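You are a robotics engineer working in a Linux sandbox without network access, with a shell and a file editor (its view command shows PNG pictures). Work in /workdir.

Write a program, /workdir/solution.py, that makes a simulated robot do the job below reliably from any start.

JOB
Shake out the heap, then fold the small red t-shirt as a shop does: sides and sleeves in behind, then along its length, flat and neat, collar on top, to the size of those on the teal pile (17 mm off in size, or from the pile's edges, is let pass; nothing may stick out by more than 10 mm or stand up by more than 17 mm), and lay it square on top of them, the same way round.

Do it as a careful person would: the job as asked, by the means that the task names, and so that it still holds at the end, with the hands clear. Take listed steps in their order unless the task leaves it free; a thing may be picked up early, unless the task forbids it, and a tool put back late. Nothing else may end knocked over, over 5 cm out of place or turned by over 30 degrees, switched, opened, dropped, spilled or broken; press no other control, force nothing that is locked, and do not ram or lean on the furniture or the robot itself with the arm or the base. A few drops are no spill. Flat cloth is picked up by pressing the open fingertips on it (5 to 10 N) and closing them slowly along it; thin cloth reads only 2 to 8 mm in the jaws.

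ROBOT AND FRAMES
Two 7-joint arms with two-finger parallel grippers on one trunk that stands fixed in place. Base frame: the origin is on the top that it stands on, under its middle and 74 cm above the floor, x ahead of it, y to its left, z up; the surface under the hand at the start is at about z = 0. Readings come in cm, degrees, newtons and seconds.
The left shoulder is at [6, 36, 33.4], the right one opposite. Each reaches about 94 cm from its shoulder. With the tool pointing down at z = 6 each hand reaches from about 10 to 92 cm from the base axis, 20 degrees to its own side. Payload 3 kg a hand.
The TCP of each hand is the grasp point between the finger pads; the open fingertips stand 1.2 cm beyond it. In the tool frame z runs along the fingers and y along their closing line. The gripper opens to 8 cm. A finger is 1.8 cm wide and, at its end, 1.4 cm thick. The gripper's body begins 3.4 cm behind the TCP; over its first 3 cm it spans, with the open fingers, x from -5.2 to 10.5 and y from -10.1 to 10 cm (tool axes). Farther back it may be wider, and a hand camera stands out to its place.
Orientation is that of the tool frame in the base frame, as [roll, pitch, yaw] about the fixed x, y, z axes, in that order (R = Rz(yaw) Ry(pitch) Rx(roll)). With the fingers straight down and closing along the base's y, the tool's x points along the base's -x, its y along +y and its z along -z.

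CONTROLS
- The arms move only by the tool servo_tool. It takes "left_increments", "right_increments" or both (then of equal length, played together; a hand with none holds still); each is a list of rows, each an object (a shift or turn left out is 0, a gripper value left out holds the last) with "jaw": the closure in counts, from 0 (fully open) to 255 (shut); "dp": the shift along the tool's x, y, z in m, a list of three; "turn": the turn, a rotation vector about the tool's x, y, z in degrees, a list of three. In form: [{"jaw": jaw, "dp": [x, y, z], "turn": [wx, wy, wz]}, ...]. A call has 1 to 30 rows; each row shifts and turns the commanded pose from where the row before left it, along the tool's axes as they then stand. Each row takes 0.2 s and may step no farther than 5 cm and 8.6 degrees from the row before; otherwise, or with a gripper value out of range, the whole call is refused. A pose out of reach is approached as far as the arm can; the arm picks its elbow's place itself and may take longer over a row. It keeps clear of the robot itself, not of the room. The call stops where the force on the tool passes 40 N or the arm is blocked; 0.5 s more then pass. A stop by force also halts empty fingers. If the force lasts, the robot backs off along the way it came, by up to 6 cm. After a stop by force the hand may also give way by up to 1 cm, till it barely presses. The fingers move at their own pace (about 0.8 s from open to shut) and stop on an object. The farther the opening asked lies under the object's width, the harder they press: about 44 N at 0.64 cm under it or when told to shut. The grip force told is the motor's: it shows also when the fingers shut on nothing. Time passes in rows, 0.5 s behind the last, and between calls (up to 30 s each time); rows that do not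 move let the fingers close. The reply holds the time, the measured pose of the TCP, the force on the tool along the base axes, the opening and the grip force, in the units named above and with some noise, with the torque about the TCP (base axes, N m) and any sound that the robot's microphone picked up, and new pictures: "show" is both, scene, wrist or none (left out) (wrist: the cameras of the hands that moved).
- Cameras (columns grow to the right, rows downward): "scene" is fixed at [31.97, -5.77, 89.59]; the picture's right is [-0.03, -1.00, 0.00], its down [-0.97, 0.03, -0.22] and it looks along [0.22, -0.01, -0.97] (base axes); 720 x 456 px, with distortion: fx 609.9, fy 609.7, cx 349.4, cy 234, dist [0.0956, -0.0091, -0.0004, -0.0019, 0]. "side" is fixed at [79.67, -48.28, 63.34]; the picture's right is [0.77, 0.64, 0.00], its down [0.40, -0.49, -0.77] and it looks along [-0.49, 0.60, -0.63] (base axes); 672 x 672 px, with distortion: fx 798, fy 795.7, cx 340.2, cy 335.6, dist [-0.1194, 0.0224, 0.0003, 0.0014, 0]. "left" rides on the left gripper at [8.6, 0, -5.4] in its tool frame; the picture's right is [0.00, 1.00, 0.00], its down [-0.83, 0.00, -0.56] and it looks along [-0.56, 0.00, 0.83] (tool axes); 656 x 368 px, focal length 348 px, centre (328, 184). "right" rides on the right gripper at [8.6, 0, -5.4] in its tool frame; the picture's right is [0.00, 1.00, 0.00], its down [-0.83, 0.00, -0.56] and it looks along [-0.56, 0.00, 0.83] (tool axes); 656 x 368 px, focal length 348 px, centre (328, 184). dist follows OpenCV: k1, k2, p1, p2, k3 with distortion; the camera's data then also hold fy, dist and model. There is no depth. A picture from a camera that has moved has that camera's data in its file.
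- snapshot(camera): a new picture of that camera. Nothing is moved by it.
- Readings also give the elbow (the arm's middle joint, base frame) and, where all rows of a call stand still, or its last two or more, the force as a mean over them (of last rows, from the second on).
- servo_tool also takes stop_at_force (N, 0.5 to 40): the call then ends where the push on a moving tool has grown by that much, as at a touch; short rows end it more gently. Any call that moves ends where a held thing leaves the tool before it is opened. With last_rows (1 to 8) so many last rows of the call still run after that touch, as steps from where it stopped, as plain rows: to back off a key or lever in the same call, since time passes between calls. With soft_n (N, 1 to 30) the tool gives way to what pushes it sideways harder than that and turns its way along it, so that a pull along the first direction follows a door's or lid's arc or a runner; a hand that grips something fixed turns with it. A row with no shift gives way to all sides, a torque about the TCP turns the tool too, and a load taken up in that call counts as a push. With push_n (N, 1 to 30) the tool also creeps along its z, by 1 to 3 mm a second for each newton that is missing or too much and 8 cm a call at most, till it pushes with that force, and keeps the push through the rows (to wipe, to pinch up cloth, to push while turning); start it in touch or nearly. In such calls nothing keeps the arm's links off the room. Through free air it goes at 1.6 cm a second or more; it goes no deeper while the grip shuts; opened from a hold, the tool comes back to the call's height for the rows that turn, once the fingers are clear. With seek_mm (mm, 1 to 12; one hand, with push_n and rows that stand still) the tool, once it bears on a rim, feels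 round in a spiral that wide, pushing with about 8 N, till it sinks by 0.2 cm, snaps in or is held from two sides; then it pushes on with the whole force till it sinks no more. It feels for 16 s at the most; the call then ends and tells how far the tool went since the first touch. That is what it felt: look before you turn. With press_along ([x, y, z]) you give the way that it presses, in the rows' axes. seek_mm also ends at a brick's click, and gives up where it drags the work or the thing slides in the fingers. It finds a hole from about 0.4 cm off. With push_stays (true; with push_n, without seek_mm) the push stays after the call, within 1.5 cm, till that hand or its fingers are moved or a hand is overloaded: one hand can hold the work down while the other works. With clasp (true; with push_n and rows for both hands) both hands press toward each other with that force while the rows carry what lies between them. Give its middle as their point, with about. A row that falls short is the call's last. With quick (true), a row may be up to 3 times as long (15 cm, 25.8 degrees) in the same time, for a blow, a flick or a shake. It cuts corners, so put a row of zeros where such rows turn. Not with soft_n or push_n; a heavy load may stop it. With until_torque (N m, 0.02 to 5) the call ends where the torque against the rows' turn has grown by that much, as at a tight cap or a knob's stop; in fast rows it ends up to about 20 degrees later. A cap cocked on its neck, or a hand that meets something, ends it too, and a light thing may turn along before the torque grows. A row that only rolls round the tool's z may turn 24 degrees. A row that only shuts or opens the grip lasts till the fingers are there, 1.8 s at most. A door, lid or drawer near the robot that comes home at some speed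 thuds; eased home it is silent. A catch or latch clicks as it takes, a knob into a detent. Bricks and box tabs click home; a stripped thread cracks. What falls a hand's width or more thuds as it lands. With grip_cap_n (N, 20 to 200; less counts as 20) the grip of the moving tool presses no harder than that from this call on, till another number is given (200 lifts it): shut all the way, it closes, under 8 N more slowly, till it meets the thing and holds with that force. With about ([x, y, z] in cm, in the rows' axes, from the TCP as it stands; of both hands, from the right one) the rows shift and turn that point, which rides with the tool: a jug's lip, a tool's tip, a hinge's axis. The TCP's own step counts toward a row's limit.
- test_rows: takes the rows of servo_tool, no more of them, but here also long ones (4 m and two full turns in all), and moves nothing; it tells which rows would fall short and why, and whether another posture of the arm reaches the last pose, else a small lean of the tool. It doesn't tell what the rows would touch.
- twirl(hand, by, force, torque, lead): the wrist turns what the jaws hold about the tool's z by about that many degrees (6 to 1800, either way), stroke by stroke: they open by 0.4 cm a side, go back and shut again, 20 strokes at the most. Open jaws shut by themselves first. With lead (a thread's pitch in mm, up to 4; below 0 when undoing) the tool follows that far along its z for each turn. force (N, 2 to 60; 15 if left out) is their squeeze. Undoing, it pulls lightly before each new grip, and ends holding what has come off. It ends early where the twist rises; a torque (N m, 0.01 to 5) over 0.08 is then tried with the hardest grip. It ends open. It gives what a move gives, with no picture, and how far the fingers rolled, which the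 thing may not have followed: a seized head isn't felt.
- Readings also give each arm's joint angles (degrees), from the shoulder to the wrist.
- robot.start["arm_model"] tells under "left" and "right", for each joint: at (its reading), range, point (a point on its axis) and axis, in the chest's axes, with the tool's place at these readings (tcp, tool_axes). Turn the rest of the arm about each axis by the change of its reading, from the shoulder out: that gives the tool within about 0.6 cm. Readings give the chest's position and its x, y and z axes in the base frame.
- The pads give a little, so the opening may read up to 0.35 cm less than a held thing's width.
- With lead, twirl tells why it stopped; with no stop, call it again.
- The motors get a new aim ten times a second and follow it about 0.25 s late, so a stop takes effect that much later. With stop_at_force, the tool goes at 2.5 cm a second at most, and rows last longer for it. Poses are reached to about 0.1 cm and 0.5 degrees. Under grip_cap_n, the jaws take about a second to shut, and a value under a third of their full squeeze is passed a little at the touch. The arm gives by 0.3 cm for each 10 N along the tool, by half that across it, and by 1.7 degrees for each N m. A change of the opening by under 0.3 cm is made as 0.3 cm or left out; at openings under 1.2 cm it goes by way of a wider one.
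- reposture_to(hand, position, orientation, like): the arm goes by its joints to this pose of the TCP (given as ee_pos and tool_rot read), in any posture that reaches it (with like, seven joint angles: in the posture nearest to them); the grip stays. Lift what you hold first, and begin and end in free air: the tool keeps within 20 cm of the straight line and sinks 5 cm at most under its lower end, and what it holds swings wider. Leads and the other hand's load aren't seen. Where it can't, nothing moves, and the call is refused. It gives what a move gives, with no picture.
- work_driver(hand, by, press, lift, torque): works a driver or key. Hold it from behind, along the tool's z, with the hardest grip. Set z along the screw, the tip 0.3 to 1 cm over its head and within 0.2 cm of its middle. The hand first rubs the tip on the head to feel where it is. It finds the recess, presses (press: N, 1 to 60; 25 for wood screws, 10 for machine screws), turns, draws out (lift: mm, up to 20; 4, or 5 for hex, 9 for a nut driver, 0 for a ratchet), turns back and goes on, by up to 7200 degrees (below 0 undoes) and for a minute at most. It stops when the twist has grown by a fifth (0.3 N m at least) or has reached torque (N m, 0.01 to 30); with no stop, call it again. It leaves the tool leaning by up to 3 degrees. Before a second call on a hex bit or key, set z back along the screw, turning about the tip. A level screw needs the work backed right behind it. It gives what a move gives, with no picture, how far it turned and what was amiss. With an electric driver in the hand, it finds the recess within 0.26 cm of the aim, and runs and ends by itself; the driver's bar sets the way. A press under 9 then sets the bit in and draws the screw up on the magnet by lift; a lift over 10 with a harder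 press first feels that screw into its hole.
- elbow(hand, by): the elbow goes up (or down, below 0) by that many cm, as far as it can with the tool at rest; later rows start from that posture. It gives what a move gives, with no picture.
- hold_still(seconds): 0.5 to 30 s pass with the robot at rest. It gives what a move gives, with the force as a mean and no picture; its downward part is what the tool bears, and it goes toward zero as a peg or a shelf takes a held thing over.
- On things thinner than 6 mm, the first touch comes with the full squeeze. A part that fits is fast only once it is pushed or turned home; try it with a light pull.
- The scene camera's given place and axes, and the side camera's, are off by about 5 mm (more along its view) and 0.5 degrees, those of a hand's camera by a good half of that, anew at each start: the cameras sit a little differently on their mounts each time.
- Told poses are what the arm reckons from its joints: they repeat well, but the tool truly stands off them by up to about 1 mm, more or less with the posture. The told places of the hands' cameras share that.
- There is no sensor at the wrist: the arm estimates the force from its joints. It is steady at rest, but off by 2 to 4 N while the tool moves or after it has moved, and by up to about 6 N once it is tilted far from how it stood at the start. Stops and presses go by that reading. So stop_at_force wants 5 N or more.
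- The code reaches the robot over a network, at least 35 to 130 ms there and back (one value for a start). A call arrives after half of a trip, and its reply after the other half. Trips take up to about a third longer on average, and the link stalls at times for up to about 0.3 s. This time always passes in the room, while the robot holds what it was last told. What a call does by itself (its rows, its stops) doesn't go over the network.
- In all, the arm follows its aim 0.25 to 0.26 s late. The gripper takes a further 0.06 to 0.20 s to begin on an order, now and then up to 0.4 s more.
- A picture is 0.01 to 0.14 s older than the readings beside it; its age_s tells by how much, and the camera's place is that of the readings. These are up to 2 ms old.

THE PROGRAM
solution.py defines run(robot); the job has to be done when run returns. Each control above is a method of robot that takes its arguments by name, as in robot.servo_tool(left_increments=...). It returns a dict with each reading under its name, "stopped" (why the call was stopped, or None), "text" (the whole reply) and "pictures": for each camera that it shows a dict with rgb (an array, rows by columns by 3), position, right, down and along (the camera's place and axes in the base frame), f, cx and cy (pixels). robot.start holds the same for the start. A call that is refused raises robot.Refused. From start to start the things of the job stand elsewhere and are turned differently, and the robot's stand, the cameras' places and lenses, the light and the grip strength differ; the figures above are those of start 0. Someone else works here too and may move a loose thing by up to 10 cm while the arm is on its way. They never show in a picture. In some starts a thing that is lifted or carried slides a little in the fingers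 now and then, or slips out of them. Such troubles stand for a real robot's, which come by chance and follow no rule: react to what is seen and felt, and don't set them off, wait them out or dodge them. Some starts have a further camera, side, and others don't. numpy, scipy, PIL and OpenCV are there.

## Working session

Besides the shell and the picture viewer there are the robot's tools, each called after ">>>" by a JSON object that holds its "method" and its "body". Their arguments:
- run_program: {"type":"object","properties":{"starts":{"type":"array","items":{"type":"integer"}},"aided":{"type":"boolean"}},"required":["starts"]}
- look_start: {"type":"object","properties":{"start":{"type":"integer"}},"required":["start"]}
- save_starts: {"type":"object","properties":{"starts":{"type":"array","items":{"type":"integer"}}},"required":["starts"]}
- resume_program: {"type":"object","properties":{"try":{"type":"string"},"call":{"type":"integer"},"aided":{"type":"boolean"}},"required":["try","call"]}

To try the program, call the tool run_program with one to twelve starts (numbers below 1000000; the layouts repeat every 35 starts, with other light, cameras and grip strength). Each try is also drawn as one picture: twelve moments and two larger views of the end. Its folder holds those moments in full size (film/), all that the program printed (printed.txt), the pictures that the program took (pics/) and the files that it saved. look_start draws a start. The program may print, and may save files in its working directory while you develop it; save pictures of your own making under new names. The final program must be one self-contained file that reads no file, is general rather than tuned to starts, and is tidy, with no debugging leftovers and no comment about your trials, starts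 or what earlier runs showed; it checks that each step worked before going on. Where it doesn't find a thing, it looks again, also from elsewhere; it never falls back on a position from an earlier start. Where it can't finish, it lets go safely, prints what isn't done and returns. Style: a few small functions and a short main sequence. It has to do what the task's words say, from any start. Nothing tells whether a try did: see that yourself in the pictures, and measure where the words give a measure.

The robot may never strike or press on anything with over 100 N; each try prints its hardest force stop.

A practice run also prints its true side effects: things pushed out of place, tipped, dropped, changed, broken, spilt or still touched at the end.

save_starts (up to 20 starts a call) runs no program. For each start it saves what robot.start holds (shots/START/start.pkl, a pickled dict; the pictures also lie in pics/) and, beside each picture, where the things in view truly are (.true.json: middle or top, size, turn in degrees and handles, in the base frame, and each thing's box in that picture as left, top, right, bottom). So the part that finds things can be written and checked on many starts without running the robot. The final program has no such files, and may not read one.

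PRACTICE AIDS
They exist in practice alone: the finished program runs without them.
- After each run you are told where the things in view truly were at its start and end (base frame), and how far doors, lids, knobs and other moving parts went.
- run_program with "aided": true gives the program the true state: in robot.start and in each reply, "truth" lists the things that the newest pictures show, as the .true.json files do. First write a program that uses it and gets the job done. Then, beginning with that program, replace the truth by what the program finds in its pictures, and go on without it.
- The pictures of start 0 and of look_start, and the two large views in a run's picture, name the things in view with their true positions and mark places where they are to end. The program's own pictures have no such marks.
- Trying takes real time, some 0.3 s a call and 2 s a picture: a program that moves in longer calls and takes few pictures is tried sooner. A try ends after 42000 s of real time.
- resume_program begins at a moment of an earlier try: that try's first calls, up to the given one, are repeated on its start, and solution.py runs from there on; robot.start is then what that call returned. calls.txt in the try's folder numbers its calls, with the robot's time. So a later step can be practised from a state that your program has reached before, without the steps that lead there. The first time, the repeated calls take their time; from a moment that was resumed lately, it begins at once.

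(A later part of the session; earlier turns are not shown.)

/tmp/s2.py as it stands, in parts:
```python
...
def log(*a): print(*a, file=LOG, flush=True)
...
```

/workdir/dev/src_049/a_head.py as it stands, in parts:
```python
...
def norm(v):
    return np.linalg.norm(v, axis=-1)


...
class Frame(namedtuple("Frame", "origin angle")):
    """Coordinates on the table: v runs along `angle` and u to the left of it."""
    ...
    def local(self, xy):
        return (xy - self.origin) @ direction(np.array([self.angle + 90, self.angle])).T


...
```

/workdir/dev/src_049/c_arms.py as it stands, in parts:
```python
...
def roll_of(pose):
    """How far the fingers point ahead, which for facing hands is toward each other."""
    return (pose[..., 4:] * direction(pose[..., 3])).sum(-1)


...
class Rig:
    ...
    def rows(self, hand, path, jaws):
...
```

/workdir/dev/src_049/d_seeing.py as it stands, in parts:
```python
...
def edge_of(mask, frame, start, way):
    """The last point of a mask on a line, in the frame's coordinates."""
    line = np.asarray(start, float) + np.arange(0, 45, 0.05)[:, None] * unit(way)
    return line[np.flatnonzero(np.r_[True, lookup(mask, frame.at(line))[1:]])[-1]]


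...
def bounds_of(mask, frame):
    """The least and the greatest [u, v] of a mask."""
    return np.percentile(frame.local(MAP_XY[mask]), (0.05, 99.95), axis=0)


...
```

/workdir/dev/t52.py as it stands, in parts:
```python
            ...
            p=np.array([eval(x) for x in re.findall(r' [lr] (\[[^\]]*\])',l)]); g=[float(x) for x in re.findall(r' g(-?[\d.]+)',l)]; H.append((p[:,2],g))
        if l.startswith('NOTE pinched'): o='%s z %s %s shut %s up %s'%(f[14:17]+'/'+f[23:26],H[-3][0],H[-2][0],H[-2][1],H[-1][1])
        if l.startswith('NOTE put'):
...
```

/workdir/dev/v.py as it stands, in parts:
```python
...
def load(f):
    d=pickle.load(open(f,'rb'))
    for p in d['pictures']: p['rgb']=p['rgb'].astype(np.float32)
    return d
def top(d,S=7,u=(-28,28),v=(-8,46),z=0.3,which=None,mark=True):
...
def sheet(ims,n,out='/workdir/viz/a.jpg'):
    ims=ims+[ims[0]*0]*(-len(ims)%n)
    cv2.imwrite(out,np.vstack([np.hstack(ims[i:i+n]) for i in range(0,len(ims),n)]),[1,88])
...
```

```bash
cd /workdir && ls; ls dev | tr '\n' ' '; echo; ls src; cat dev/build.sh dev/final.sh; cat dev/e45.py; cat dev/t54.py; cat dev/t57.py; cat dev/ver.py
```

```text
data
dev
pics
runs
shots
solution.py
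src
start0
viz
base0.py base1.py build.sh claims collect.py devlog.py e13.py e15.py e16.py e18.py e19.py e20.py e21.py e22.py e23.py e25.py e27.py e28.py e29.py e30.py e31.py e32.py e34.py e35.py e37.py e39.py e40.py e43.py e44.py e45.py ed.py ed10.py ed11.py ed12.py ed13.py ed14.py ed15.py ed16.py ed17.py ed18.py ed7.py ed8.py ed9.py exp.py exp_reach.py fake.py final.sh final_049.py fk.py geo.py h.py hooks.py l.sh lay.py looks.py m.py n.py p.sh sheet0.py sheet1.py src_027 src_028 src_030 src_034 src_036b src_038 src_041 src_049 starts.py t1.py t10.py t11.py t12.py t13.py t14.py t15.py t16.py t17.py t18.py t19.py t2.py t20.py t21.py t22.py t23.py t24.py t25.py t26.py t27.py t28.py t29.py t3.py t30.py t31.py t32.py t4.py t40.py t41.py t42.py t43.py t44.py t45.py t46.py t47.py t48.py t49.py t5.py t50.py t51.py t52.py t53.py t54.py t55.py t56.py t57.py t6.py t7.py t8.py t9.py v.py ver.py w.py 
a_head.py
b_maps.py
c_arms.py
d_seeing.py
e_plans.py
f_hands.py
g_steps.py
cd /workdir; cat src/[a-z]_*.py dev/devlog.py dev/hooks.py ${1:-dev/exp.py} > solution.py; cd /tmp && python -c "exec(open('/workdir/solution.py').read())"
rm -rf /workdir/dev/claims; mkdir /workdir/dev/claims
cd /workdir; cat src/[a-z]_*.py | grep -v -E '^\s*(note|probe|[a-z]+_hook)\(' > /tmp/final.py
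python - <<'G'
import ast
s=open('/tmp/final.py').read()
for a in ('pictures, mask = close_look(rig, frame, 21','pictures, mask = close_look(rig, frame, crease','pictures, mask = close_look(rig, frame, 23'):
    assert a in s; s=s.replace(a,a.replace('pictures','_'))
open('/workdir/solution.py','w').write(s); exec(s,{})
T=ast.parse(s); loads={n.id for n in ast.walk(T) if isinstance(n,ast.Name) and isinstance(n.ctx,ast.Load)}|{n.attr for n in ast.walk(T) if isinstance(n,ast.Attribute)}
for n in ast.walk(T):
    if isinstance(n,ast.FunctionDef):
        if n.name not in loads|{'run','__init__'}: print('unused def',n.name)
        l={m.id for m in ast.walk(n) if isinstance(m,ast.Name) and isinstance(m.ctx,ast.Load)}
        u=({m.id for m in ast.walk(n) if isinstance(m,ast.Name)}|{a.arg for a in n.args.args})-l-{'_'}
        if u: print(n.name,'unused',u)
for n in T.body:
    if isinstance(n,ast.Assign):
        u={m.id for m in ast.walk(n) if isinstance(m,ast.Name)}-loads
        if u: print('unused global',u)
print(len(s.splitlines()),'lines; longest',max(map(len,s.splitlines())), sum(len(l)>130 for l in s.splitlines()))
G
def experiment(rig):
    global RIG, ROUNDS, ATTEMPTS
    RIG = rig; ATTEMPTS = 1; ROUNDS = 9
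    main(rig.robot)
import re,glob,sys,pickle,numpy as np
np.set_printoptions(precision=2,suppress=True,linewidth=200); R=[]
for f in sorted(sum([glob.glob(f'/workdir/runs/{r}_start*/log.txt') for r in sys.argv[1:]],[])):
    for l in open(f):
        if l.startswith('#'): p=np.array([eval(x) for x in re.findall(r' [lr] (\[[^\]]*\])',l)])
        if l.startswith('NOTE put'): q=p
        if l.startswith('NOTE length'): ln=float(re.findall(r'-?\d+\.?\d*',l.split('top')[0])[-1])
        if l.startswith('LOOK') and ' pile ' in l: a=np.radians(pickle.load(open(f[:-7]+'look%02d.pkl'%int(l.split()[1]),'rb'))['frame'][1])
        if l.startswith('NOTE pile'):
            x=[float(v) for v in re.findall(r'-?\d+\.?\d*',l.split('[[')[1])]; t=np.radians(q[:,4:].mean(0)); t=[t@(-np.sin(a),np.cos(a)),t@(np.cos(a),np.sin(a))]
            R.append([*t,(x[4]+x[6])/2,(x[5]+x[7])/2,x[1]-ln]); print(f[14:26],np.array(R[-1]))
R=np.array(R)
for k in (0,1):
    c=np.polyfit(R[:,k],R[:,2+k],1); print(c,R[:,2+k].std(),(R[:,2+k]-np.polyval(c,R[:,k])).std(), (R[:,2+k]-2*R[:,k]).mean(),(R[:,2+k]-2*R[:,k]).std())
exec(open('/workdir/dev/ver.py').read().split("if __name__==")[0])
ims=[]
for s in map(int,sys.argv[2:]):
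    d=f'/workdir/runs/{sys.argv[1]}_start{s}'; fr=teal(s) if s!=319 else Frame(np.array([25.8,16.5]),257); F=pics(d); hit=[]
    for f in F:
        j=json.load(open(f[:-4]+'.json')); p=np.array(j['position']); hit.append(abs(np.linalg.norm(p-np.r_[fr.origin,5.4])-42.3)<1.3 and 44<p[2]<48)
    for i in range(len(F)-1):
        if hit[i] and hit[i+1]:
            try:
                P=[pic(f) for f in F[i:i+2]]; ims.append(measure(P,s,fr,'%d/%s'%(s,os.path.basename(F[i])[:-4])))
            except Trouble as e: pass
sheet(ims,4)
"""ver.py RUN [starts]: measure the end state from the last two pictures against the true pile"""
exec(open('/workdir/dev/v.py').read().split("if __name")[0])
import json,os
def pics(d): return sorted(glob.glob(d+'/pics/*.png'),key=lambda f:int(os.path.basename(f).split('_')[0]))
def pic(f):
    j=json.load(open(f[:-4]+'.json')); p={k:np.asarray(j[k]) for k in ("position","right","down","along","f","cx","cy")}; p['rgb']=cv2.imread(f)[:,:,::-1].copy(); return p
def teal(s):
    d=pickle.load(open(f'/workdir/data/s{s%35}.pkl','rb')); top=max([x for x in d['truth'] if 'teal' in x['name']],key=lambda x:x['centre'][2]); return Frame(np.array(top['centre'][:2]),top['yaw']+90)
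def measure(P,s,frame,label):
    T=np.load(f'/workdir/data/table{s%35}.npy'); P=aligned([balanced(p,T) for p in P],is_red,5.4,T); mask=red_patch(P,T,5.4)
    b,e=bounds_of(mask,frame),edges_of(mask,frame); off=b-np.outer((-.5,.5),(18.9,22.9)); un=unevenness(P,mask,frame)
    print(label,'size',b[1]-b[0]-(18.9,22.9),'edges',off.ravel(),'out',np.abs(b-e).ravel(),'up %.1f'%un,'turn %.0f'%(box_round(mask,frame.angle).frame.angle-frame.angle))
    im=top(dict(frame=tuple(frame),pictures=P,truth=None),10,(-15,15),(-16,16),5.6,mark=False); cv2.rectangle(im,(150-94,160-114),(150+94,160+114),(0,255,255),1); cv2.putText(im,label,(3,14),0,0.5,(0,0,0),1); return im
if __name__=='__main__':
    ims=[]; o=dict(x.split('=') for x in sys.argv[2:] if '=' in x)
    for d in sorted(glob.glob(f'/workdir/runs/{sys.argv[1]}_start*')):
        s=int(d.split('start')[1]); t=eval(o[str(s)]) if str(s) in o else None
        ims.append(measure([pic(f) for f in pics(d)[-2:]],s,Frame(np.array(t[:2]),t[2]+90) if t else teal(s),str(s)))
    sheet(ims,6)
```

```bash
cd /workdir && ls -d */ ; ls tries 2>/dev/null | tail -60 | tr '\n' ' '; nproc; df -h . | tail -1
```

```text
data/
dev/
pics/
runs/
shots/
src/
start0/
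viz/
2
/dev/vda        252G   13G   69G  16% /
```

```bash
cd /workdir && ls runs | sed 's/_start.*//' | sort | uniq -c | tr '\n' ';'; echo; cat dev/hooks.py dev/devlog.py dev/n.py dev/v.py dev/ed.py; sed -n '/^def stack/,/^def put_tray_back/p' src/g_steps.py; sed -n '/^def do_job/,$p' src/g_steps.py
```

```text
      1 004;      4 005;     12 006;     12 007;     12 008;     12 009;     12 010;      3 011;     12 012;      1 013;      1 014;      1 015;      1 016;     12 017;      1 018;     12 019;      1 020;     12 021;      1 022;      1 023;      1 024;      1 025;      1 026;      1 027;     12 028;     12 029;      1 030;      1 031;      1 032;      1 033;     12 034;     12 035;     12 036;      3 037;     10 038;      1 039;      1 040;      1 041;      6 042;      1 043;      1 044;      1 045;      1 046;      1 047;     12 048;     12 049;
RIG = None
def fmt(v):
    if isinstance(v, (list, tuple, np.ndarray)): return '[' + ' '.join(fmt(x) for x in v) + ']'
    return ('%.2f' % v).rstrip('0').rstrip('.') if isinstance(v, (float, np.floating)) else str(v)
def note(tag, pictures, value=None, **kw):
    if pictures: save(RIG, tag, pictures, value=value, **kw)
    log('NOTE', tag, RIG.robot.n, fmt(value), 'top', (RIG.robot.things.get('red') or {}).get('top_z') if pictures else '')
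def truth_down(frame):
    c = frame.local(np.array(RIG.robot.things['red']['own_corners'])[:, :2]); return bool(c[0, 0] < c[1, 0])
def facing_hook(frame, said):
    if 'red' in RIG.robot.things and said != truth_down(frame): log('NOTE FACING WRONG'); return not said
    return said
def plan_hook(room, pile, plans):
    pickle.dump(dict(room=tuple(room), pile=(tuple(pile.frame), pile.width, pile.length)), open('room.pkl', 'wb'))
    log('PILE', fmt(pile)); log('PLAN', fmt([l[:4] for p in plans for l in p])); return plans
def probe(rig, tag, cams=('left', 'right')):
    if 'red' not in rig.robot.things: return
    for c in cams: rig.robot.snapshot(camera=c)
    s = rig.station(); fr = Frame(s[:, :2].mean(0), heading(s[0, :2] - s[1, :2]) - 90); t = rig.robot.things['red']
    P = np.array(t['own_corners'] + [t['neck']])
    log('NOTE', tag, rig.robot.n, 'z', fmt(s[:, 2]), 'tilt', fmt(norm(s[:, 4:]).round()), fmt(np.c_[fr.local(P[:, :2]), P[:, 2]].round(1)))
def survey_hook(p):
    global SURVEY; SURVEY = p


# ---- dev
import pickle, time
LOG = open('log.txt', 'w')
def log(*a): print(*a, file=LOG, flush=True)
np.set_printoptions(precision=2, suppress=True, linewidth=200)
class Spy:
    def __init__(s, robot): s.r = robot; s.start = robot.start; s.n = 0; s.truth = robot.start.get('truth') or []; s.Refused = robot.Refused; s.clock = 0; s.saved = 0; s.things = {}
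    def __getattr__(s, name):
        def call(**kw):
            t = time.time(); s.n += 1
            try: r = getattr(s.r, name)(**kw)
            except s.Refused as e: log('REFUSED', s.n, name, kw.get('hand'), np.round(kw.get('position', 0), 1), e); raise
            for x in r.get('truth') or []:
                if 'red' in x['name']: s.things['red'] = x
                if 'shirt tray' in x['name']:
                    o = s.things.setdefault('tray', x)
                    if norm(np.subtract(x['centre'], o['centre'])) > 0.5: log('NOTE MOVED', s.n, np.subtract(x['centre'], o['centre'])[:2], x['yaw'] - o['yaw']); s.things['tray'] = x
            if 'left_ee_pos' in r and name != 'test_rows':
                g = Rig(s); g.now = r; s.clock = r['clock']
                log(f"#{s.n} real {time.time()-t:.0f} clk {r['clock']}", *[f"{h[0]} {g.pose(i).round(1).tolist()} F{r[h+'_force']} g{r[h+'_finger_gap']}" for i, h in enumerate(NAMES)],
                    str(r['stopped'])[:60], [k for k in kw if 'incr' not in k], len(kw.get('left_increments') or kw.get('right_increments') or []), name[:5],
                    'J', *[np.rint(r[h + '_joint angles']).astype(int).tolist() for h in NAMES], 'E', *[np.rint(r[h + '_elbow']).astype(int).tolist() for h in NAMES])
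            for k in r:
                if 'short' in k or 'out of reach' in k: log('SHORT', s.n, name[:4], k[0], str(r[k])[:40].split(' (')[0], str(r[k]).split('(', 1)[-1][:90])
            return r
        return call
def small(p): return dict(p, rgb=p['rgb'].astype(np.float16) if p['rgb'].dtype != np.uint8 else p['rgb'])
def save(rig, tag, pictures, **kw):
    s = rig.robot
    pickle.dump(dict(kw, tag=tag, n=s.n, clock=s.clock, truth=s.things.get('red'), pictures=[small(p) for p in pictures]), open(f'look{s.saved:02d}.pkl', 'wb')); s.saved += 1
    log('LOOK', s.saved - 1, tag, 'call', s.n, s.things.get('red'))
import os
def claim():
    for k in range(1000):
        try: os.mkdir(f'/workdir/dev/claims/{k}'); return k
        except FileExistsError: pass
def restore(run, look):
    r = pickle.load(open(f'/workdir/runs/{run}/room.pkl', 'rb')); pickle.dump(r, open('room.pkl', 'wb'))
    d = pickle.load(open(f'/workdir/runs/{run}/look{look:02d}.pkl', 'rb'))
    return Room(*r['room']), Box(Frame(*r['pile'][0]), *r['pile'][1:]), Frame(*d['frame']), d.get('mask')
def which(rig, table):
    """the entry of table {(run, call): ...} whose logged pose equals the present one"""
    import re
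    best = []
    for (run, call) in table:
        lines = [l for l in open(f'/workdir/runs/{run}/log.txt') if l.startswith('#') and int(l.split()[0][1:]) <= call]
        p = np.array([eval(x) for x in re.findall(r' [lr] (\[[^\]]*\])', lines[-1])])
        best.append((np.abs(p - rig.station())[:, :3].sum(), run, call))
    log('WHICH', sorted(best)); return min(best)[1:]
def looker(rig, room):
    def look(tag, frame, v, distance=55, z=0.3):
        pictures, mask = close_look(rig, room, frame, v, distance, z); save(rig, tag, pictures, mask=mask, frame=tuple(frame))
        t = rig.robot.things.get('red') or {}; print(tag, rig.robot.n, t.get('lies_open'), t.get('top_z'), end='; '); return mask
    return look
main = run
def run(robot):
    rig = Rig(Spy(robot))
    try: experiment(rig)
    except Trouble as e: print('TROUBLE', rig.robot.n, e); log('TROUBLE', e, rig.now['text'])
"""n.py RUN [starts] : compact notes"""
import sys,glob,re
for f in sorted(glob.glob(f'/workdir/runs/{sys.argv[1]}_start*/log.txt')):
    s=f.split('start')[1].split('/')[0]
    if sys.argv[2:] and s not in sys.argv[2:]: continue
    o=[]
    for l in open(f):
        if not l.startswith('NOTE'): continue
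        w=l.split(); t=w[1]; x=[float(v) for v in re.findall(r'-?\d+\.?\d*',' '.join(w[3:]).split(' top')[0])]
        if t=='survey': o.append('S%.1f'%(x[0] if len(x)>1 else 9))
        elif t=='hem': o.append('H%s:%d>%d%s(%d,%d,%d)'%(w[2],x[2],x[3],'F' if 'None' in l or x[4]==2 else '>%d'%x[4],*x[-3:]))
        elif t=='flat': o.append('f%.1f/%.0f/%.0f'%tuple(x[:3])+('/%.1f'%x[4] if len(x)>4 else ''))
        elif t=='neck': o.append('UP' if x[0]>1.2 else 'dn')
        elif t=='side': o.append('side%s'%w[2])
        elif t=='length': o.append('LEN%s %.1fx%.1f'%(w[2],max(x[:7]),x[-1]))
        elif t=='pile': o.append('\n   PILE'+' '.join(w[2:])+'\n  ')
        elif t=='setback': o.append('!!%s %s\n  '%(w[2],' '.join(w[3:-1]).replace('a move was cut short: ','')[:36]))
        elif t in('PARAMS','FACING'): o.append(' '.join(w[2:]))
        elif t=='plan': o.append('P'+''.join(w[3:-1]).replace('None',''))
        elif t=='MOVED': o.append(' '.join(w[1:]))
    print(s,' '.join(o).strip())
"""v.py RUN starts... [--tags a,b] : top views of saved looks in the shirt's frame"""
import pickle, sys, glob, cv2, numpy as np
exec(''.join(open(f).read() for f in sorted(glob.glob('/workdir/src/[a-z]_*.py'))))
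np.set_printoptions(precision=1,suppress=True,linewidth=200)
def load(f):
    d=pickle.load(open(f,'rb'))
    for p in d['pictures']: p['rgb']=p['rgb'].astype(np.float32)
    return d
def top(d,S=7,u=(-28,28),v=(-8,46),z=0.3,which=None,mark=True):
    fr=Frame(*d['frame']) if 'frame' in d else Frame(MAP_XY[d['mask']].mean(0)-(19,0),0)
    uv=np.stack(np.meshgrid(np.arange(u[1],u[0],-1/S),np.arange(v[1],v[0],-1/S)),-1); xy=fr.at(uv)
    im=np.zeros(xy.shape[:2]+(3,)); w=np.zeros(xy.shape[:2])-1e9
    for i,p in enumerate(d['pictures']):
        if which is not None and i!=which: continue
        c,seen=sample(p,xy,z); q=np.where(seen,-norm(xy-p['position'][:2])*(len(d['pictures'])>2)-i*0.01,-1e8); m=q>w; im[m]=c[m]; w[m]=q[m]
    im=np.clip(im*np.array([215,200,170]),0,255).astype(np.uint8)[:,:,::-1].copy()
    px=lambda q:(int((u[1]-q[0])*S),int((v[1]-q[1])*S))
    t=d['truth']
    if t and mark:
        for i,c in enumerate(t['own_corners']+[t['neck']]):
            cv2.circle(im,px(fr.local(np.array(c[:2]))),3,[(255,0,0),(255,255,0),(0,255,0),(0,255,255),(255,255,255)][i],-1)
    return im
def sheet(ims,n,out='/workdir/viz/a.jpg'):
    ims=ims+[ims[0]*0]*(-len(ims)%n)
    cv2.imwrite(out,np.vstack([np.hstack(ims[i:i+n]) for i in range(0,len(ims),n)]),[1,88])
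if __name__=='__main__':
    a=[x for x in sys.argv[1:] if '=' not in x]; o=dict(x.split('=') for x in sys.argv[1:] if '=' in x)
    ims=[]
    for s in a[1:]:
        for f in sorted(glob.glob(f'/workdir/runs/{a[0]}_start{s}/look*.pkl')):
            d=load(f)
            if 'tags' in o and not any(d['tag'].startswith(t) for t in o['tags'].split(',')): continue
            im=top(d,float(o.get('S',7)),eval(o.get('u','(-28,28)')),eval(o.get('v','(-8,46)')),float(o.get('z',0.3)),mark='nomark' not in o)
            cv2.putText(im,f"{s}/{f[-6:-4]} {d['tag']} {d['truth'] and d['truth']['lies_open']}",(3,14),0,0.5,(0,0,0),1); ims.append(im)
    sheet(ims,int(o.get('n',4)))
def sub(f,a,b):
    f='/workdir/src/'+[x for x in __import__('os').listdir('/workdir/src') if x.startswith(f)][0]
    s=open(f).read(); assert s.count(a)==1,(f,a,s.count(a)); open(f,'w').write(s.replace(a,b))
def fun(f,name,new):
    """replace a top-level function"""
    import re
    f='/workdir/src/'+[x for x in __import__('os').listdir('/workdir/src') if x.startswith(f)][0]
    s=open(f).read(); m=re.search(r'^def %s\(.*?(?=\n\n\n|\n*\Z)'%name,s,re.S|re.M); assert m,name
    rest=s[m.end():]
    open(f,'w').write(s[:m.start()]+(new.strip('\n')+rest if new.strip() else rest.lstrip('\n')))
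def stack(rig, fold, length):
    """Take the packet by all layers of its fold and lay it on the pile, collar up."""
    room, rig.room = rig.room, carrying(rig.room)
    for bite, down_to, least in ((PACKET_BITE, 0.8, 0.55), (PACKET_BITE + 0.4, 0.7, 0.5), (PACKET_BITE + 0.4, 0.7, 0.3)):
        lift, put = transfer_paths(fold, bite, length, rig.pile)
        path = best_of(np.concatenate([lift, put], 1), rig.room, least=LEAST_MERIT - 2)
        lift, put = np.split(path, [lift.shape[1]])
        if pinch(rig, lift[0], bite + 1.5, direction(fold.angle), 2.2, BOTH, down_to, least):
            break
    else:
        raise Trouble("the fingers do not get hold of the packet")
    put[..., :2] -= 1.8 * np.radians(put[..., 4:]).mean(1, keepdims=True)  # the cloth leaves tilted fingers aslant
    probe(rig, "pinched")
    rig.go(lift[1:], step=2)
    rig.travel(put[0], lift[-1, 0, 2], step=2)
    probe(rig, "over")
    rig.check_hold()
    rig.go(put[1:], step=1.6)
    rig.check_hold()
    probe(rig, "put")
    let_go(rig, -direction(rig.pile.frame.angle), 0, 3)
    rig.room = room


def flatten(rig):
    """Pat the shirt on the pile down."""
    lines = [(8, 7), (8, -9), (4, -9), (4, 7), (0, 5), (0, -8), (-4, -9), (-4, 7), (-8, 7), (-8, -9)]
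    with suppress(Trouble):  # the last check tells whether it lies flat
        pat(rig, rig.pile.frame, lines, PILE_TOP + 1.5)


def check_stack(rig):
    """Measure the shirt on the pile against what is let pass."""
    frame, *size = rig.pile
    pictures, mask = close_look(rig, frame, 0, PILE_TOP + 1.2, 42)
    bounds, edges = bounds_of(mask, frame), edges_of(mask, frame)
    off = bounds - np.outer((-0.5, 0.5), np.add(size, ROUNDING))
    bare = patch_in(pictures, is_teal, PILE_TOP - 1, rig.room.table) & (depth_in(mask) < -2.5)
    collar = Frame(frame.at((bounds[:, 0].mean(), bounds[1, 1])), frame.angle)
    note("pile", pictures, mask=mask, frame=tuple(frame), value=(bounds[1] - bounds[0], edges[1] - edges[0], off.ravel(), np.abs(bounds - edges).ravel(), unevenness(pictures, mask, frame)))
    require(area(bare) < 4 and np.abs(off).max() < 1.7, "the shirt is not square on the pile")
    require(np.abs(off[1] - off[0]).max() < 1.7, "the shirt is not of the pile's size")
    require((np.abs(bounds - edges) < [[1, 1], [1, 1 + COLLAR_TIPS]]).all(), "a part of the shirt sticks out")
    require(unevenness(pictures, mask, frame) < 1.6, "a part of the shirt stands up")
    require(neckline_contrast(pictures, collar, PILE_TOP + 1.6) > 0.9, "the collar is not on top")


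def put_tray_back(rig):
def do_job(rig):
    frame, mask = shake_out(rig)
    for side in SIDES:
        mask = fold_side(rig, frame, mask, side)
    fold, length = fold_length(rig, frame, mask)
    bring_pile_in_reach(rig, fold, length)
    stack(rig, fold, length)
    flatten(rig)
    put_tray_back(rig)
    check_stack(rig)


def run(robot):
    rig = Rig(robot)
    for _ in range(ATTEMPTS):
        try:
            do_job(rig)
            print("The red shirt lies folded on the pile.")
            return
        except (Trouble, robot.Refused) as trouble:
            print("Setback:", trouble)
            note("setback", None, value=str(trouble))
            with suppress(Trouble, robot.Refused):
                set_down(rig)
            if isinstance(trouble, NoRoom):
                break
    print("Not done: the red shirt does not lie neatly folded on the pile.")
    try:
        put_tray_back(rig)
    except (Trouble, robot.Refused):
        print("Not done: the tray is not back in its place.")
```

```bash
cd /workdir && python dev/t54.py 041 042 043 044 045 046 047 048; for e in 43 44 40; do echo "--- e$e"; cat dev/e$e.py; done; ls runs/049_start319 runs/049_start316; head -20 runs/049_start316/calls.txt
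```

```text
042_start284 [-0.31 -0.26 -1.35 -0.53  2.36]
042_start290 [ 0.09  0.26 -0.13  0.78  1.92]
042_start296 [ 0.09  0.27 -0.26  1.06  2.32]
042_start299 [ 0.09 -0.01 -1.06  0.31  2.09]
042_start299 [ 0.09 -0.01 -1.11  0.39  2.08]
042_start309 [-0.23 -0.16 -0.15 -0.07  1.65]
042_start309 [-0.23 -0.16 -0.15 -0.1   1.68]
045_start296 [-0.05  0.12  0.18  1.11  2.82]
047_start296 [-0.24  0.08 -0.02  1.16  4.17]
048_start284 [-0.35 -0.   -1.03 -0.61  3.25]
048_start287 [ 0.05 -0.12  0.55 -0.99  2.  ]
048_start290 [-0.24  0.08 -0.6  -0.81  2.23]
048_start291 [ 0.05 -0.12  0.64 -0.29  2.43]
048_start294 [ 0.28  0.    0.82 -1.12  2.39]
048_start296 [-0.24  0.08 -0.48 -0.55  2.87]
048_start297 [ 0.05 -0.12  0.06  0.24  2.32]
048_start298 [-0.43  0.23 -0.06  0.12  2.95]
048_start301 [ 0.35  0.07  0.42 -0.34  3.27]
048_start302 [-0.09 -0.    0.1  -0.2   2.45]
048_start303 [-0.14 -0.16 -0.08 -0.64  3.16]
[ 1.28 -0.09] 0.5874016407025094 0.5247236129830225 -0.04387688884476748 0.5451892447868726
[ 2.35 -0.06] 0.673393040875832 0.5804092309464235 -0.06048628496050915 0.5826085809415731
--- e43
def experiment(rig):
    global RIG
    RIG = rig
    table = {('042_start298', 178): (6, 8), ('042_start296', 172): (6, 8), ('042_start290', 185): (6, 8), ('042_start284', 381): (18, None)}
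    run_, call = key = which(rig, table); look, tray = table[key]
    rig.room, rig.pile, frame, mask = restore(run_, look)
    L = lambda k: pickle.load(open(f'/workdir/runs/{run_}/look{k:02d}.pkl', 'rb'))
    if tray:
        before, after = Frame(*L(tray - 1)['frame']), Frame(*L(tray)['frame']); rig.tray_shift = after.origin - before.origin
        rig.pile = rig.pile._replace(frame=Frame(*L(tray + 1)['frame'])) if '298' not in run_ else rig.pile
        rig.room = room_round(rig.room.table, rig.pile)
    start, top = bounds_of(mask, frame)[:, 1]
    rig.picture(0); rig.picture(1); rig.robot.snapshot(camera='scene')
    stack(rig, Frame(frame.at((0, start)), frame.angle), L(look)['value'][-1]); flatten(rig); put_tray_back(rig); check_stack(rig); print('ok')
--- e44
def experiment(rig):
    global RIG
    RIG = rig
    table = {('042_start298', 178): (6, 8), ('042_start296', 172): (6, 8), ('042_start290', 185): (6, 8), ('042_start284', 381): (18, None)}
    run_, call = key = which(rig, table); look, tray = table[key]
    rig.room, rig.pile, frame, mask = restore(run_, look)
    L = lambda k: pickle.load(open(f'/workdir/runs/{run_}/look{k:02d}.pkl', 'rb'))
    if tray:
        before, after = Frame(*L(tray - 1)['frame']), Frame(*L(tray)['frame']); rig.tray_shift = after.origin - before.origin
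        rig.pile = rig.pile._replace(frame=Frame(*L(tray + 1)['frame'])) if '298' not in run_ else rig.pile
        rig.room = room_round(rig.room.table, rig.pile)
    start, top = bounds_of(mask, frame)[:, 1]
    rig.picture(0); rig.picture(1); rig.robot.snapshot(camera='scene')
    stack(rig, Frame(frame.at((0, start)), frame.angle), L(look)['value'][-1]); flatten(rig); check_stack(rig); print('ok')
--- e40
def experiment(rig):
    global RIG
    RIG = rig
    table = {('038_start298', 146): 6, ('038_start296', 149): 6, ('038_start290', 182): 8, ('038_start284', 275): 13, ('038_start299', 445): 0}
    run_, call = which(rig, table)
    import glob
    look = [int(l.split()[1]) for l in open(f'/workdir/runs/{run_}/log.txt') if l.startswith('LOOK') and f'length call {call} ' in l][0]
    rig.room, rig.pile, frame, mask = restore(run_, look)
    start, top = bounds_of(mask, frame)[:, 1]
    length = pickle.load(open(f'/workdir/runs/{run_}/look{look:02d}.pkl', 'rb'))['value'][-1]
    rig.picture(0); rig.picture(1)
    stack(rig, Frame(frame.at((0, start)), frame.angle), length); flatten(rig); check_stack(rig); print('ok')
runs/049_start316:
calls.txt
film
film.png
pics
printed.txt
solution.py

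runs/049_start319:
calls.txt
film
film.png
pics
printed.txt
solution.py
1 1.4 s reposture_to
2 3.1 s reposture_to
3 3.2 s snapshot
4 3.2 s snapshot
5 4.7 s reposture_to
6 6.3 s reposture_to
7 6.4 s snapshot
8 6.5 s snapshot
9 8.1 s reposture_to
10 9.8 s reposture_to
11 9.8 s snapshot
12 9.9 s snapshot
13 13.9 s reposture_to
14 15.8 s reposture_to
15 15.9 s snapshot
16 21.1 s reposture_to
17 21.1 s snapshot
18 24.2 s reposture_to
19 27.2 s reposture_to
20 27.3 s snapshot
```

```bash
cd /workdir && cat > dev/t58.py <<'E'
exec(open('/workdir/dev/v.py').read().split("if __name")[0])
import re
np.set_printoptions(precision=2,suppress=True,linewidth=200); R=[]; ims=[]
def slopes(mask,fr):
    low,high=bounds_of(mask,fr); mid=(low+high)/2; out=[]
    vs=mid[1]+np.linspace(-0.38,0.3,12)*(high-low)[1]
    for s in (1,-1): out.append(np.degrees(np.polyfit(vs,[edge_of(mask,fr,(mid[0],v),(s,0))[0] for v in vs],1)[0]))
    us=mid[0]+np.linspace(-0.35,0.35,12)*(high-low)[0]
    out.append(-np.degrees(np.polyfit(us,[edge_of(mask,fr,(u,mid[1]),(0,-1))[1] for u in us],1)[0]))
    for v in (vs[1],vs[-1]): out.append(np.mean([edge_of(mask,fr,(mid[0],v),(s,0))[0] for s in (1,-1)]))
    return out
if __name__=='__main__':
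  for f in sorted(sum([glob.glob(f'/workdir/runs/{r}_start*/log.txt') for r in sys.argv[1:]],[])):
    last=None
    for l in open(f):
        if l.startswith('#'): p=np.array([eval(x) for x in re.findall(r' [lr] (\[[^\]]*\])',l)])
        if l.startswith('NOTE put'): q=p
        if l.startswith('NOTE over'): o=p
        if l.startswith('NOTE pinched'): g=p
        if l.startswith('LOOK') and ' pile ' in l:
            d=load(f[:-7]+'look%02d.pkl'%int(l.split()[1])); fr=Frame(*d['frame'])
            if last is q or 'mask' not in d: continue
            last=q; z=Frame(np.zeros(2),fr.angle)
            sg=np.sign(fr.local(q[0,:2])[0]-fr.local(q[1,:2])[0])
            t=[-sg*(roll_of(s)[0]-roll_of(s)[1])/2 for s in (g,o,q)]
            R.append([*t,*slopes(d['mask'],fr)]); print(f[14:26],np.array(R[-1]),roll_of(np.array([g,o,q])).round().ravel(), fr.local(q[:,:2]).mean(0))
            im=top(d,8,(-15,15),(-16,16),5.6,mark=False); cv2.putText(im,f[14:26]+' %.0f'%t[2],(3,14),0,0.5,(0,0,0),1); ims.append((t[2],im))
  R=np.array(R); y=R[:,3:5].mean(1)
  for k in range(3): print(k,np.polyfit(R[:,k],y,1),np.corrcoef(R[:,k],y)[0,1],'fold',np.polyfit(R[:,k],R[:,5],1),np.polyfit(R[:,k],R[:,6],1),np.polyfit(R[:,k],R[:,7],1))
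  print(np.linalg.lstsq(np.c_[R[:,[0,1,2]],np.ones(len(R))],y,rcond=None)[0],y.std())
  sheet([im for _,im in sorted(ims,key=lambda e:e[0])],7)
E
python dev/t58.py 038 039 040 041 042 043 044 045 046 047 048
```

```text
038_start284 [  0.03 -11.83 -25.32   0.88 -11.34   1.41  -0.51  -1.66] [ 14.  14.  14. -10.  36. -14.] [ 0.03 -8.1 ]
038_start284 [ -0.18 -11.92 -25.31   0.32  -6.35  -4.23  -0.25  -0.8 ] [ 14.  14.  14. -10.  36. -14.] [-0.   -7.88]
038_start290 [  0.05 -35.26  -2.82   8.92 -11.68  -2.53  -0.02   0.06] [ 14.  14. -30.  40.  -0.   5.] [-0.03 -7.95]
038_start290 [  2.13 -38.39  -2.8    1.86  -9.83   7.4    0.86   0.21] [ 14.  10. -33.  43.  -0.   5.] [-0.01 -8.05]
038_start300 [ 4.97 13.01 15.9   3.74 -1.94 -2.86 -0.04  0.14] [10.  0. 26.  0. 32.  0.] [-0.01 -8.09]
038_start307 [  0.2   18.23 -12.94   7.31  -2.38  -1.26  -0.45   0.02] [14. 14. 36. -0.  0. 26.] [ 0.   -8.04]
038_start310 [ 4.46  7.05  4.9   4.69 -4.11 -0.22 -0.    0.1 ] [14.  5. 14. -0. 20. 10.] [-0.2  -8.34]
038_start313 [ 4.49  7.18 15.97  1.88 -1.45 -2.44  0.73  0.88] [14.  5. 14.  0. 32. -0.] [-0.05 -8.46]
042_start284 [ -0.11 -18.15 -17.95   3.66  -8.59   0.11  -0.58  -1.03] [14. 14. 32. -4. 32. -4.] [ 0.   -8.46]
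042_start290 [ 0.05  0.16  4.93  5.23 -7.53 -1.28  0.12 -0.06] [14. 14.  0.  0.  9. -0.] [-0.05 -8.5 ]
042_start296 [-2.05  2.73  4.96  5.43 -7.75  2.28  0.31  0.36] [10. 14.  5. -0. 10. -0.] [-0.13 -8.44]
042_start299 [-0.24 12.98  4.98  1.36 -8.61 -1.85 -0.21 -1.04] [14. 14. 26.  0. 20. 10.] [-0.02 -8.18]
042_start309 [  4.35  18.64 -13.27   0.72  -4.82   0.11   0.24  -0.28] [14.  5. 37. -0. -0. 26.] [ 0.1  -8.19]
045_start296 [-2.14 -4.75 -2.94  8.66 -7.86 -0.66  0.06  0.18] [10. 14. 10. 20. 14. 20.] [14.07 -8.09]
047_start296 [ -1.9   -4.92 -13.63  -4.9    0.74  -0.98   0.03  -0.72] [10. 14. 10. 20.  5. 32.] [-0.04 -7.41]
048_start284 [  0.22 -20.31 -20.18  -4.8   -9.36  -4.55  -0.08  -1.66] [14. 14. 36. -4. 36. -4.] [ 0.05 -7.16]
048_start287 [ 8.91 22.66  2.75  1.06  2.68 -0.92  0.42  0.92] [14. -4. 45. -0. 20. 14.] [-0.01 -7.68]
048_start290 [ -2.2  -19.92 -13.63   3.77  -5.77   1.56  -0.53  -0.58] [10. 14. -4. 36.  5. 32.] [21.09 -7.49]
048_start291 [ 7.09 15.91  2.89  6.28  4.55  2.93  0.11  1.21] [14.  0. 32.  0. 20. 14.] [-0.03 -7.04]
048_start294 [ 9.03 16.01 15.9   3.45  1.77  2.8   0.45  1.  ] [14. -4. 32.  0. 32. -0.] [-0.01 -7.13]
048_start296 [  2.02  -2.63 -13.65  -3.62  -9.92   2.16   0.62  -0.9 ] [14. 10. 15. 20.  5. 32.] [14.05 -7.41]
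048_start297 [ 0.05 11.14  2.81  5.6  -1.02 -2.43 -0.39  0.09] [14. 14. 32. 10. 20. 14.] [-0.07 -7.09]
048_start298 [ -2.15  -4.98 -24.5    0.74  -3.38   3.7    0.27  -0.11] [10. 14. 10. 20. -4. 45.] [ 7.25 -6.79]
048_start301 [ 9.04 18.4  20.23  4.91  0.56  1.5   0.    0.55] [14. -4. 37. -0. 36. -4.] [-0.09 -7.05]
048_start302 [ 8.95 16.05 -5.05  0.67 -2.34 -4.45  0.18 -0.02] [14. -4. 32. -0. 10. 20.] [-0.1  -7.15]
048_start303 [ 7.05 16.19 -7.79  1.46 -2.18 -0.13  0.04 -0.08] [14.  0. 32. -0. 10. 26.] [-0.14 -7.25]
0 [ 0.36 -1.78] 0.47084454270097603 fold [ 0.01 -0.21] [ 0.04 -0.03] [ 0.11 -0.38]
1 [ 0.1  -1.03] 0.598037274710962 fold [-0.03 -0.16] [0.   0.05] [ 0.02 -0.14]
2 [ 0.13 -0.4 ] 0.5963691121785147 fold [ 0.01 -0.16] [0.01 0.1 ] [0.04 0.04]
[ 0.01  0.07  0.09 -0.66] 2.91497074764044
```

View /workdir/viz/a.jpg

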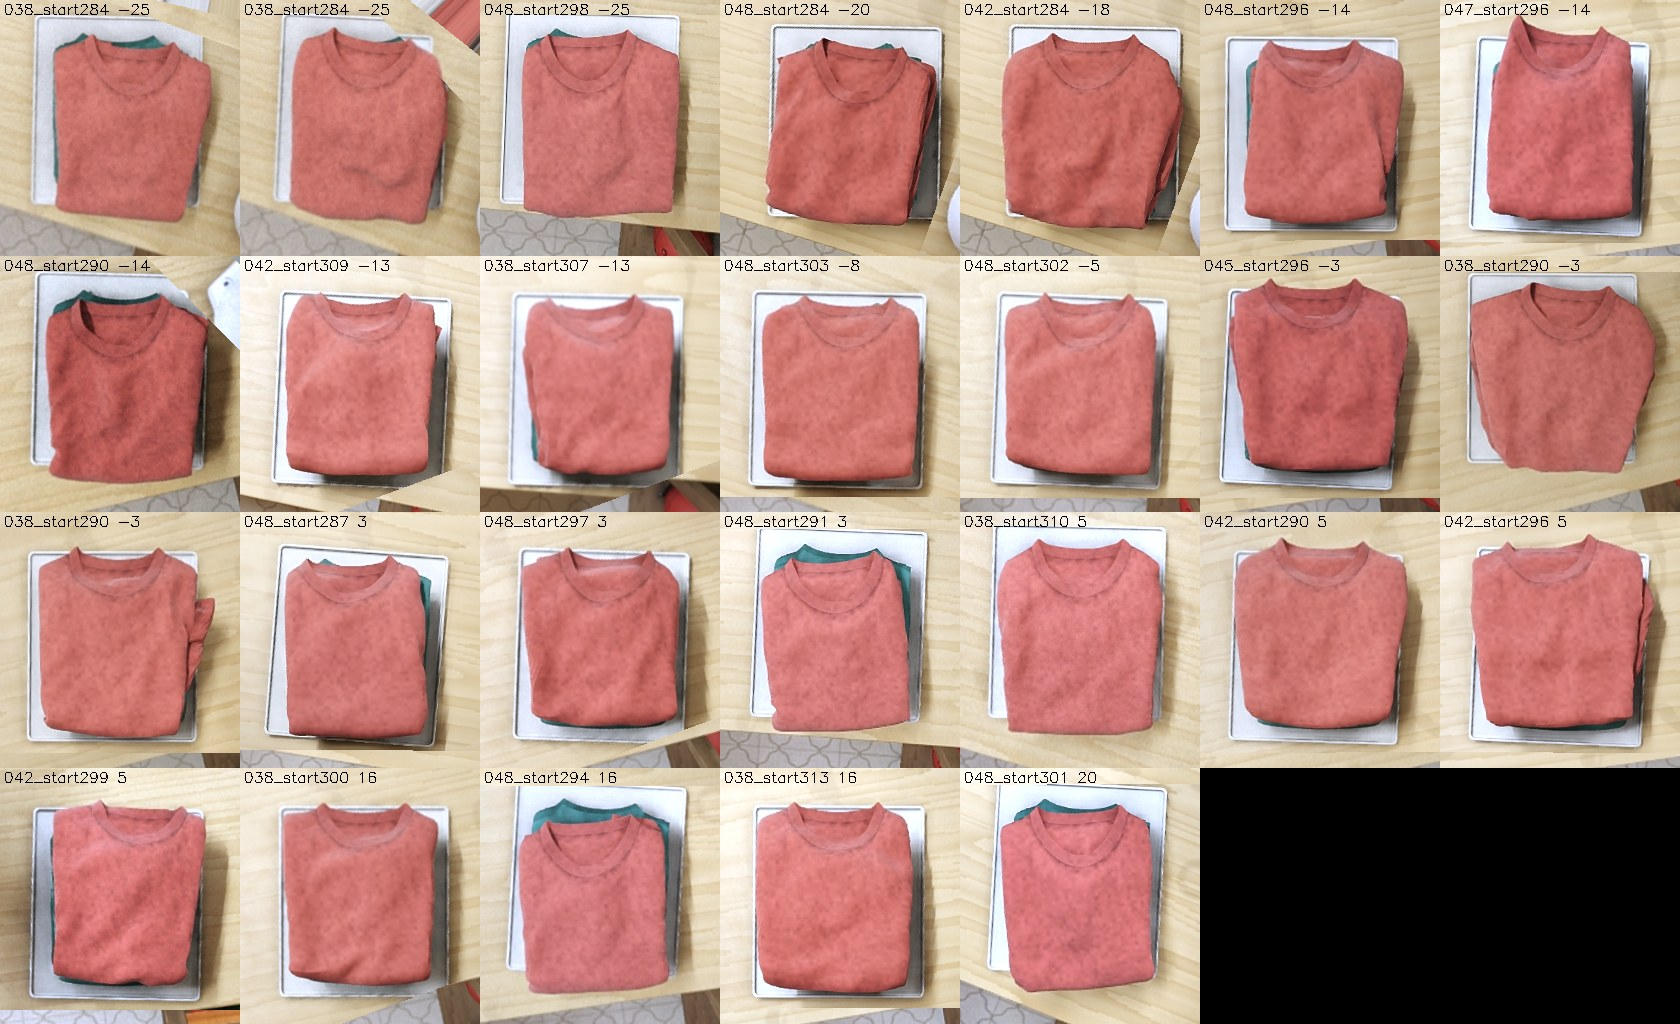

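```bash
cd /workdir && cat > dev/t59.py <<'E'
import re,glob,sys,numpy as np
np.set_printoptions(precision=1,suppress=True,linewidth=220)
def parse(l):
    p=np.array([eval(x) for x in re.findall(r' [lr] (\[[^\]]*\])',l)]); F=np.array([eval(x) for x in re.findall(r' F(\[[^\]]*\])',l)]); g=[float(x) for x in re.findall(r'\] g(-?[\d.]+)',l)]
    st=re.search(r' r \[.*?\] F\[.*?\] g-?[\d.]+ (.*?) \[',l).group(1)
    return dict(n=l.split()[0],p=p,F=F,g=g,st=st,l=l,clk=float(l.split()[4]))
for f in sorted(sum([glob.glob(f'/workdir/runs/{r}_start*/log.txt') for r in sys.argv[1:]],[])):
    L=[parse(l) for l in open(f) if l.startswith('#')]
    for i,e in enumerate(L):
        if e['st']!='None' and 'stop_at_force' not in e['l'] and 'blocked' not in e['st']:
            b=L[i-1]; rows=re.search(r'(\[[^\[]*\] \d+) servo',e['l'])
            print(f[14:26],e['n'],e['st'][:48],rows and rows.group(1),'dt %.1f'%(e['clk']-b['clk']),'z',b['p'][:,2],e['p'][:,2],'Fz0',b['F'][:,2],'F',e['F'].ravel(),'g',b['g'],e['g'],'tilt',np.linalg.norm(e['p'][:,4:],axis=1).round(),'sep %.0f'%np.linalg.norm(e['p'][0,:2]-e['p'][1,:2]))
E
python dev/t59.py 038 042 048
```

```text
038_start290 #335 stopped in row 6 (left hand): the held thing lef [] 10 dt 4.8 z [0.5 0.2] [0.5 0.2] Fz0 [6.7 7. ] F [ 2.1  1.5  1.5 -1.   1.7  2.6] g [3.53, 3.5] [0.53, 0.68] tilt [14.  5.] sep 20
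038_start290 #431 stopped in row 5 (left hand): the force on the t [] 10 dt 4.4 z [0.1 0.3] [0.  0.3] Fz0 [5.3 6. ] F [ 0.8  0.6 -0.9 -0.9  0.2  1.3] g [3.46, 3.57] [1.22, 1.18] tilt [0. 0.] sep 44
038_start296 #310 stopped in row 2 (right hand): the force on the  [] 10 dt 1.1 z [0.4 0.1] [0.5 0.2] Fz0 [ 6.8 22.6] F [-0.6  2.3  3.2  1.2 -1.2  9.7] g [3.45, 3.5] [2.67, 2.9] tilt [0. 1.] sep 40
038_start296 #347 stopped in row 5 (right hand): the force on the  [] 10 dt 3.2 z [0.3 0.2] [0.3 0.4] Fz0 [7.4 9. ] F [ 0.   1.9  2.7 -1.2 -0.7  0.4] g [3.52, 3.52] [1.06, 1.01] tilt [0. 0.] sep 41
038_start299 #108 stopped (right hand): the force on the tool pass None dt 2.8 z [47. 47.] [34.8 46.9] Fz0 [ 0.4 -0.1] F [ 0.2  0.7 -2.2  0.1 -1.4 -0.2] g [2.43, 2.4] [2.43, 2.4] tilt [15. 45.] sep 13
038_start299 #394 stopped in row 10 (right hand): the force on the [] 10 dt 2.4 z [0.3 0.7] [0.4 0.8] Fz0 [6.8 6.6] F [-0.1  0.5  0.8 -1.   1.5 -0.3] g [3.4, 3.42] [0.3, 0.25] tilt [ 0. 31.] sep 32
038_start300 #118 stopped in row 2 (right hand): the force on the  ['push_n'] 4 dt 1.0 z [0.5 0.5] [0.5 0.4] Fz0 [4.3 0.5] F [ 0.7 -0.2 -0.5 -1.8 -1.8  2.2] g [3.45, 3.42] [3.42, 3.42] tilt [20. 14.] sep 31
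038_start307 #170 stopped in row 5 (right hand): the held thing le [] 10 dt 2.6 z [0.3 1. ] [0.2 1.2] Fz0 [6.7 7. ] F [ 0.7  0.1  0.5 -1.   0.4  2.7] g [3.46, 3.53] [1.25, 1.03] tilt [14.  0.] sep 18
038_start307 #241 stopped in row 4 (right hand): the force on the  ['push_n'] 4 dt 1.3 z [0.2 0.2] [0.2 0.3] Fz0 [7.3 4.7] F [ 1.  -0.3  1.5  0.1 -0.8  0.6] g [3.15, 3.27] [3.19, 3.23] tilt [1. 0.] sep 28
038_start307 #382 stopped in row 4 (left hand): the force on the t ['push_n'] 4 dt 1.2 z [0.4 0.4] [0.5 0.4] Fz0 [21.  8.] F [ 0.7 -0.6  2.4  0.1  0.   1.1] g [3.19, 3.23] [3.23, 3.23] tilt [14. 14.] sep 29
038_start307 #425 stopped in row 9 (right hand): the force on the  [] 10 dt 2.2 z [0.6 0.6] [0.7 0.8] Fz0 [ 6.5 19.2] F [-0.8  0.9  2.7  0.3  0.9  0.3] g [3.38, 3.38] [0.34, 0.27] tilt [14. 32.] sep 32
038_start307 #459 stopped in row 7 (right hand): the force on the  ['push_n'] 7 dt 1.9 z [1.  0.9] [0.4 0.4] Fz0 [ 0.7 -1.8] F [-0.7  0.6  3.1  0.  -0.6  0.9] g [3.61, 3.65] [3.61, 3.65] tilt [10. 14.] sep 14
038_start307 #460 stopped in row 1 (right hand): the force on the  ['push_n'] 4 dt 0.5 z [0.4 0.4] [0.4 0.3] Fz0 [3.1 0.9] F [-0.8  0.8  2.  -0.3 -1.1  2.4] g [3.61, 3.65] [3.61, 3.65] tilt [10. 14.] sep 14
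042_start296 #165 stopped in row 4 (left hand): the force on the t ['push_n', 'press_along'] 8 dt 1.2 z [ 1.6 32. ] [ 1. 32.] Fz0 [ 0.8 -1.1] F [-0.9  1.7  1.9 -1.8 -0.7 -1.1] g [7.96, 2.46] [7.96, 2.46] tilt [0. 0.] sep 62
042_start298 #439 stopped in row 10 (right hand): the force on the [] 10 dt 2.4 z [0.4 0.6] [0.5 0.7] Fz0 [6.4 7.8] F [-0.4  0.1 -0.2 -2.6 -1.3  3.7] g [3.19, 3.16] [0.29, 0.35] tilt [10. 26.] sep 26
042_start299 #69 stopped in row 4 (right hand): the held thing le [] 10 dt 2.4 z [0.8 1.1] [0.8 1.1] Fz0 [6.4 6.6] F [-0.3 -0.6  2.6 -0.2 -1.1  3.9] g [3.51, 3.46] [1.66, 1.67] tilt [14. 14.] sep 14
048_start287 #114 stopped in row 7 (right hand): the force on the  [] 10 dt 1.9 z [0.4 0.5] [0.4 0.4] Fz0 [5.9 3. ] F [ 0.6  1.5  1.8  2.1  0.1 23.6] g [3.37, 3.34] [0.4, 0.35] tilt [14. 14.] sep 32
048_start291 #99 stopped in row 10 (left hand): the force on the  [] 10 dt 2.4 z [0.2 0.3] [0.3 0.4] Fz0 [8.1 8.1] F [ 0.7  0.   1.7 -0.6  1.8  4.5] g [3.37, 3.42] [0.22, 0.49] tilt [0. 1.] sep 32
048_start297 #121 stopped in row 9 (right hand): the force on the  [] 10 dt 2.2 z [0.6 0.7] [0.6 0.7] Fz0 [4.6 3.7] F [-1.   0.5  2.3 -1.4 -0.2  2.4] g [3.34, 3.39] [0.32, 0.27] tilt [20. 32.] sep 32
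048_start302 #99 stopped in row 8 (left hand): the force on the t [] 10 dt 2.2 z [0.3 0.3] [0.3 0.3] Fz0 [3.  6.1] F [ 0.2 -0.4  4.8  1.2 -0.2  1.7] g [3.36, 3.36] [0.23, 0.25] tilt [0. 0.] sep 32
048_start302 #117 stopped in row 7 (right hand): the force on the  [] 10 dt 1.8 z [0.4 0.4] [0.4 0.4] Fz0 [6.  1.7] F [0.6 0.6 2.1 0.4 0.9 7.5] g [3.46, 3.38] [0.27, 0.23] tilt [10. 10.] sep 32
048_start303 #113 stopped in row 7 (right hand): the force on the  ['push_n'] 7 dt 2.5 z [1.  1.1] [0.4 0.3] Fz0 [ 0.5 -1.9] F [ 0.8 -1.5  1.   0.6  0.6  0.9] g [3.35, 3.35] [3.35, 3.35] tilt [10.  0.] sep 32
048_start303 #115 stopped in row 1 (right hand): the force on the  [] 10 dt 0.7 z [0.4 0.3] [0.4 0.2] Fz0 [4.3 0.9] F [ 0.1 -1.2  1.  -0.4  0.2  1.8] g [3.39, 3.35] [3.35, 3.35] tilt [10.  1.] sep 32
```

```bash
cd /workdir && cat runs/049_start316/printed.txt; grep -l -i "hardest" -r runs --include=*.txt | head -3; grep -h -o "force on the tool[^;]*" runs/04*/log.txt | head -5; grep -v "reposture_to$\|snapshot$\|servo_tool$\|test_rows$" runs/049_start316/calls.txt | head; for s in runs/049_*; do tail -1 $s/calls.txt; done
```

```text
The red shirt lies folded on the pile.
runs/019_start42/log.txt
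runs/047_start296/log.txt
runs/028_start74/log.txt
force on the tool changed  ['stop_at_force'] 30 servo J [39, 0, 30, 99, -1, 73, 5] [19, -30, -24, 122, 2, 109, -115] E [9, 28, 65] [-2, -42, 64]
force on the tool changed  ['stop_at_force'] 4 servo J [33, -13, 11, 111, 3, 82, -12] [0, 10, 0, 84, 0, 86, -125] E [6, 34, 66] [20, -36, 63]
force on the tool change ['stop_at_force'] 26 servo J [54, -18, -22, 114, -6, 82, -11] [17, 25, -2, 68, -4, 69, -119] E [7, 40, 66] [26, -30, 59]
force on the tool passed i ['push_n', 'press_along'] 8 servo J [43, 24, -1, 146, 1, 10, -8] [-28, -26, -2, 145, -1, 61, -74] E [21, 22, 59] [0, -33, 65]
force on the tool change ['stop_at_force'] 27 servo J [76, 0, -29, 96, 1, 82, -21] [3, -3, -12, 100, -1, 83, -121] E [12, 30, 65] [12, -37, 65]
178 323.4 s elbow
200 398.4 s snapshot
206 379.7 s snapshot
195 410.8 s snapshot
817 1460.5 s snapshot
2030 3701.2 s snapshot
213 398.0 s snapshot
517 974.7 s snapshot
199 405.8 s snapshot
196 393.5 s snapshot
194 396.6 s snapshot
374 682.8 s snapshot
281 550.8 s snapshot
```

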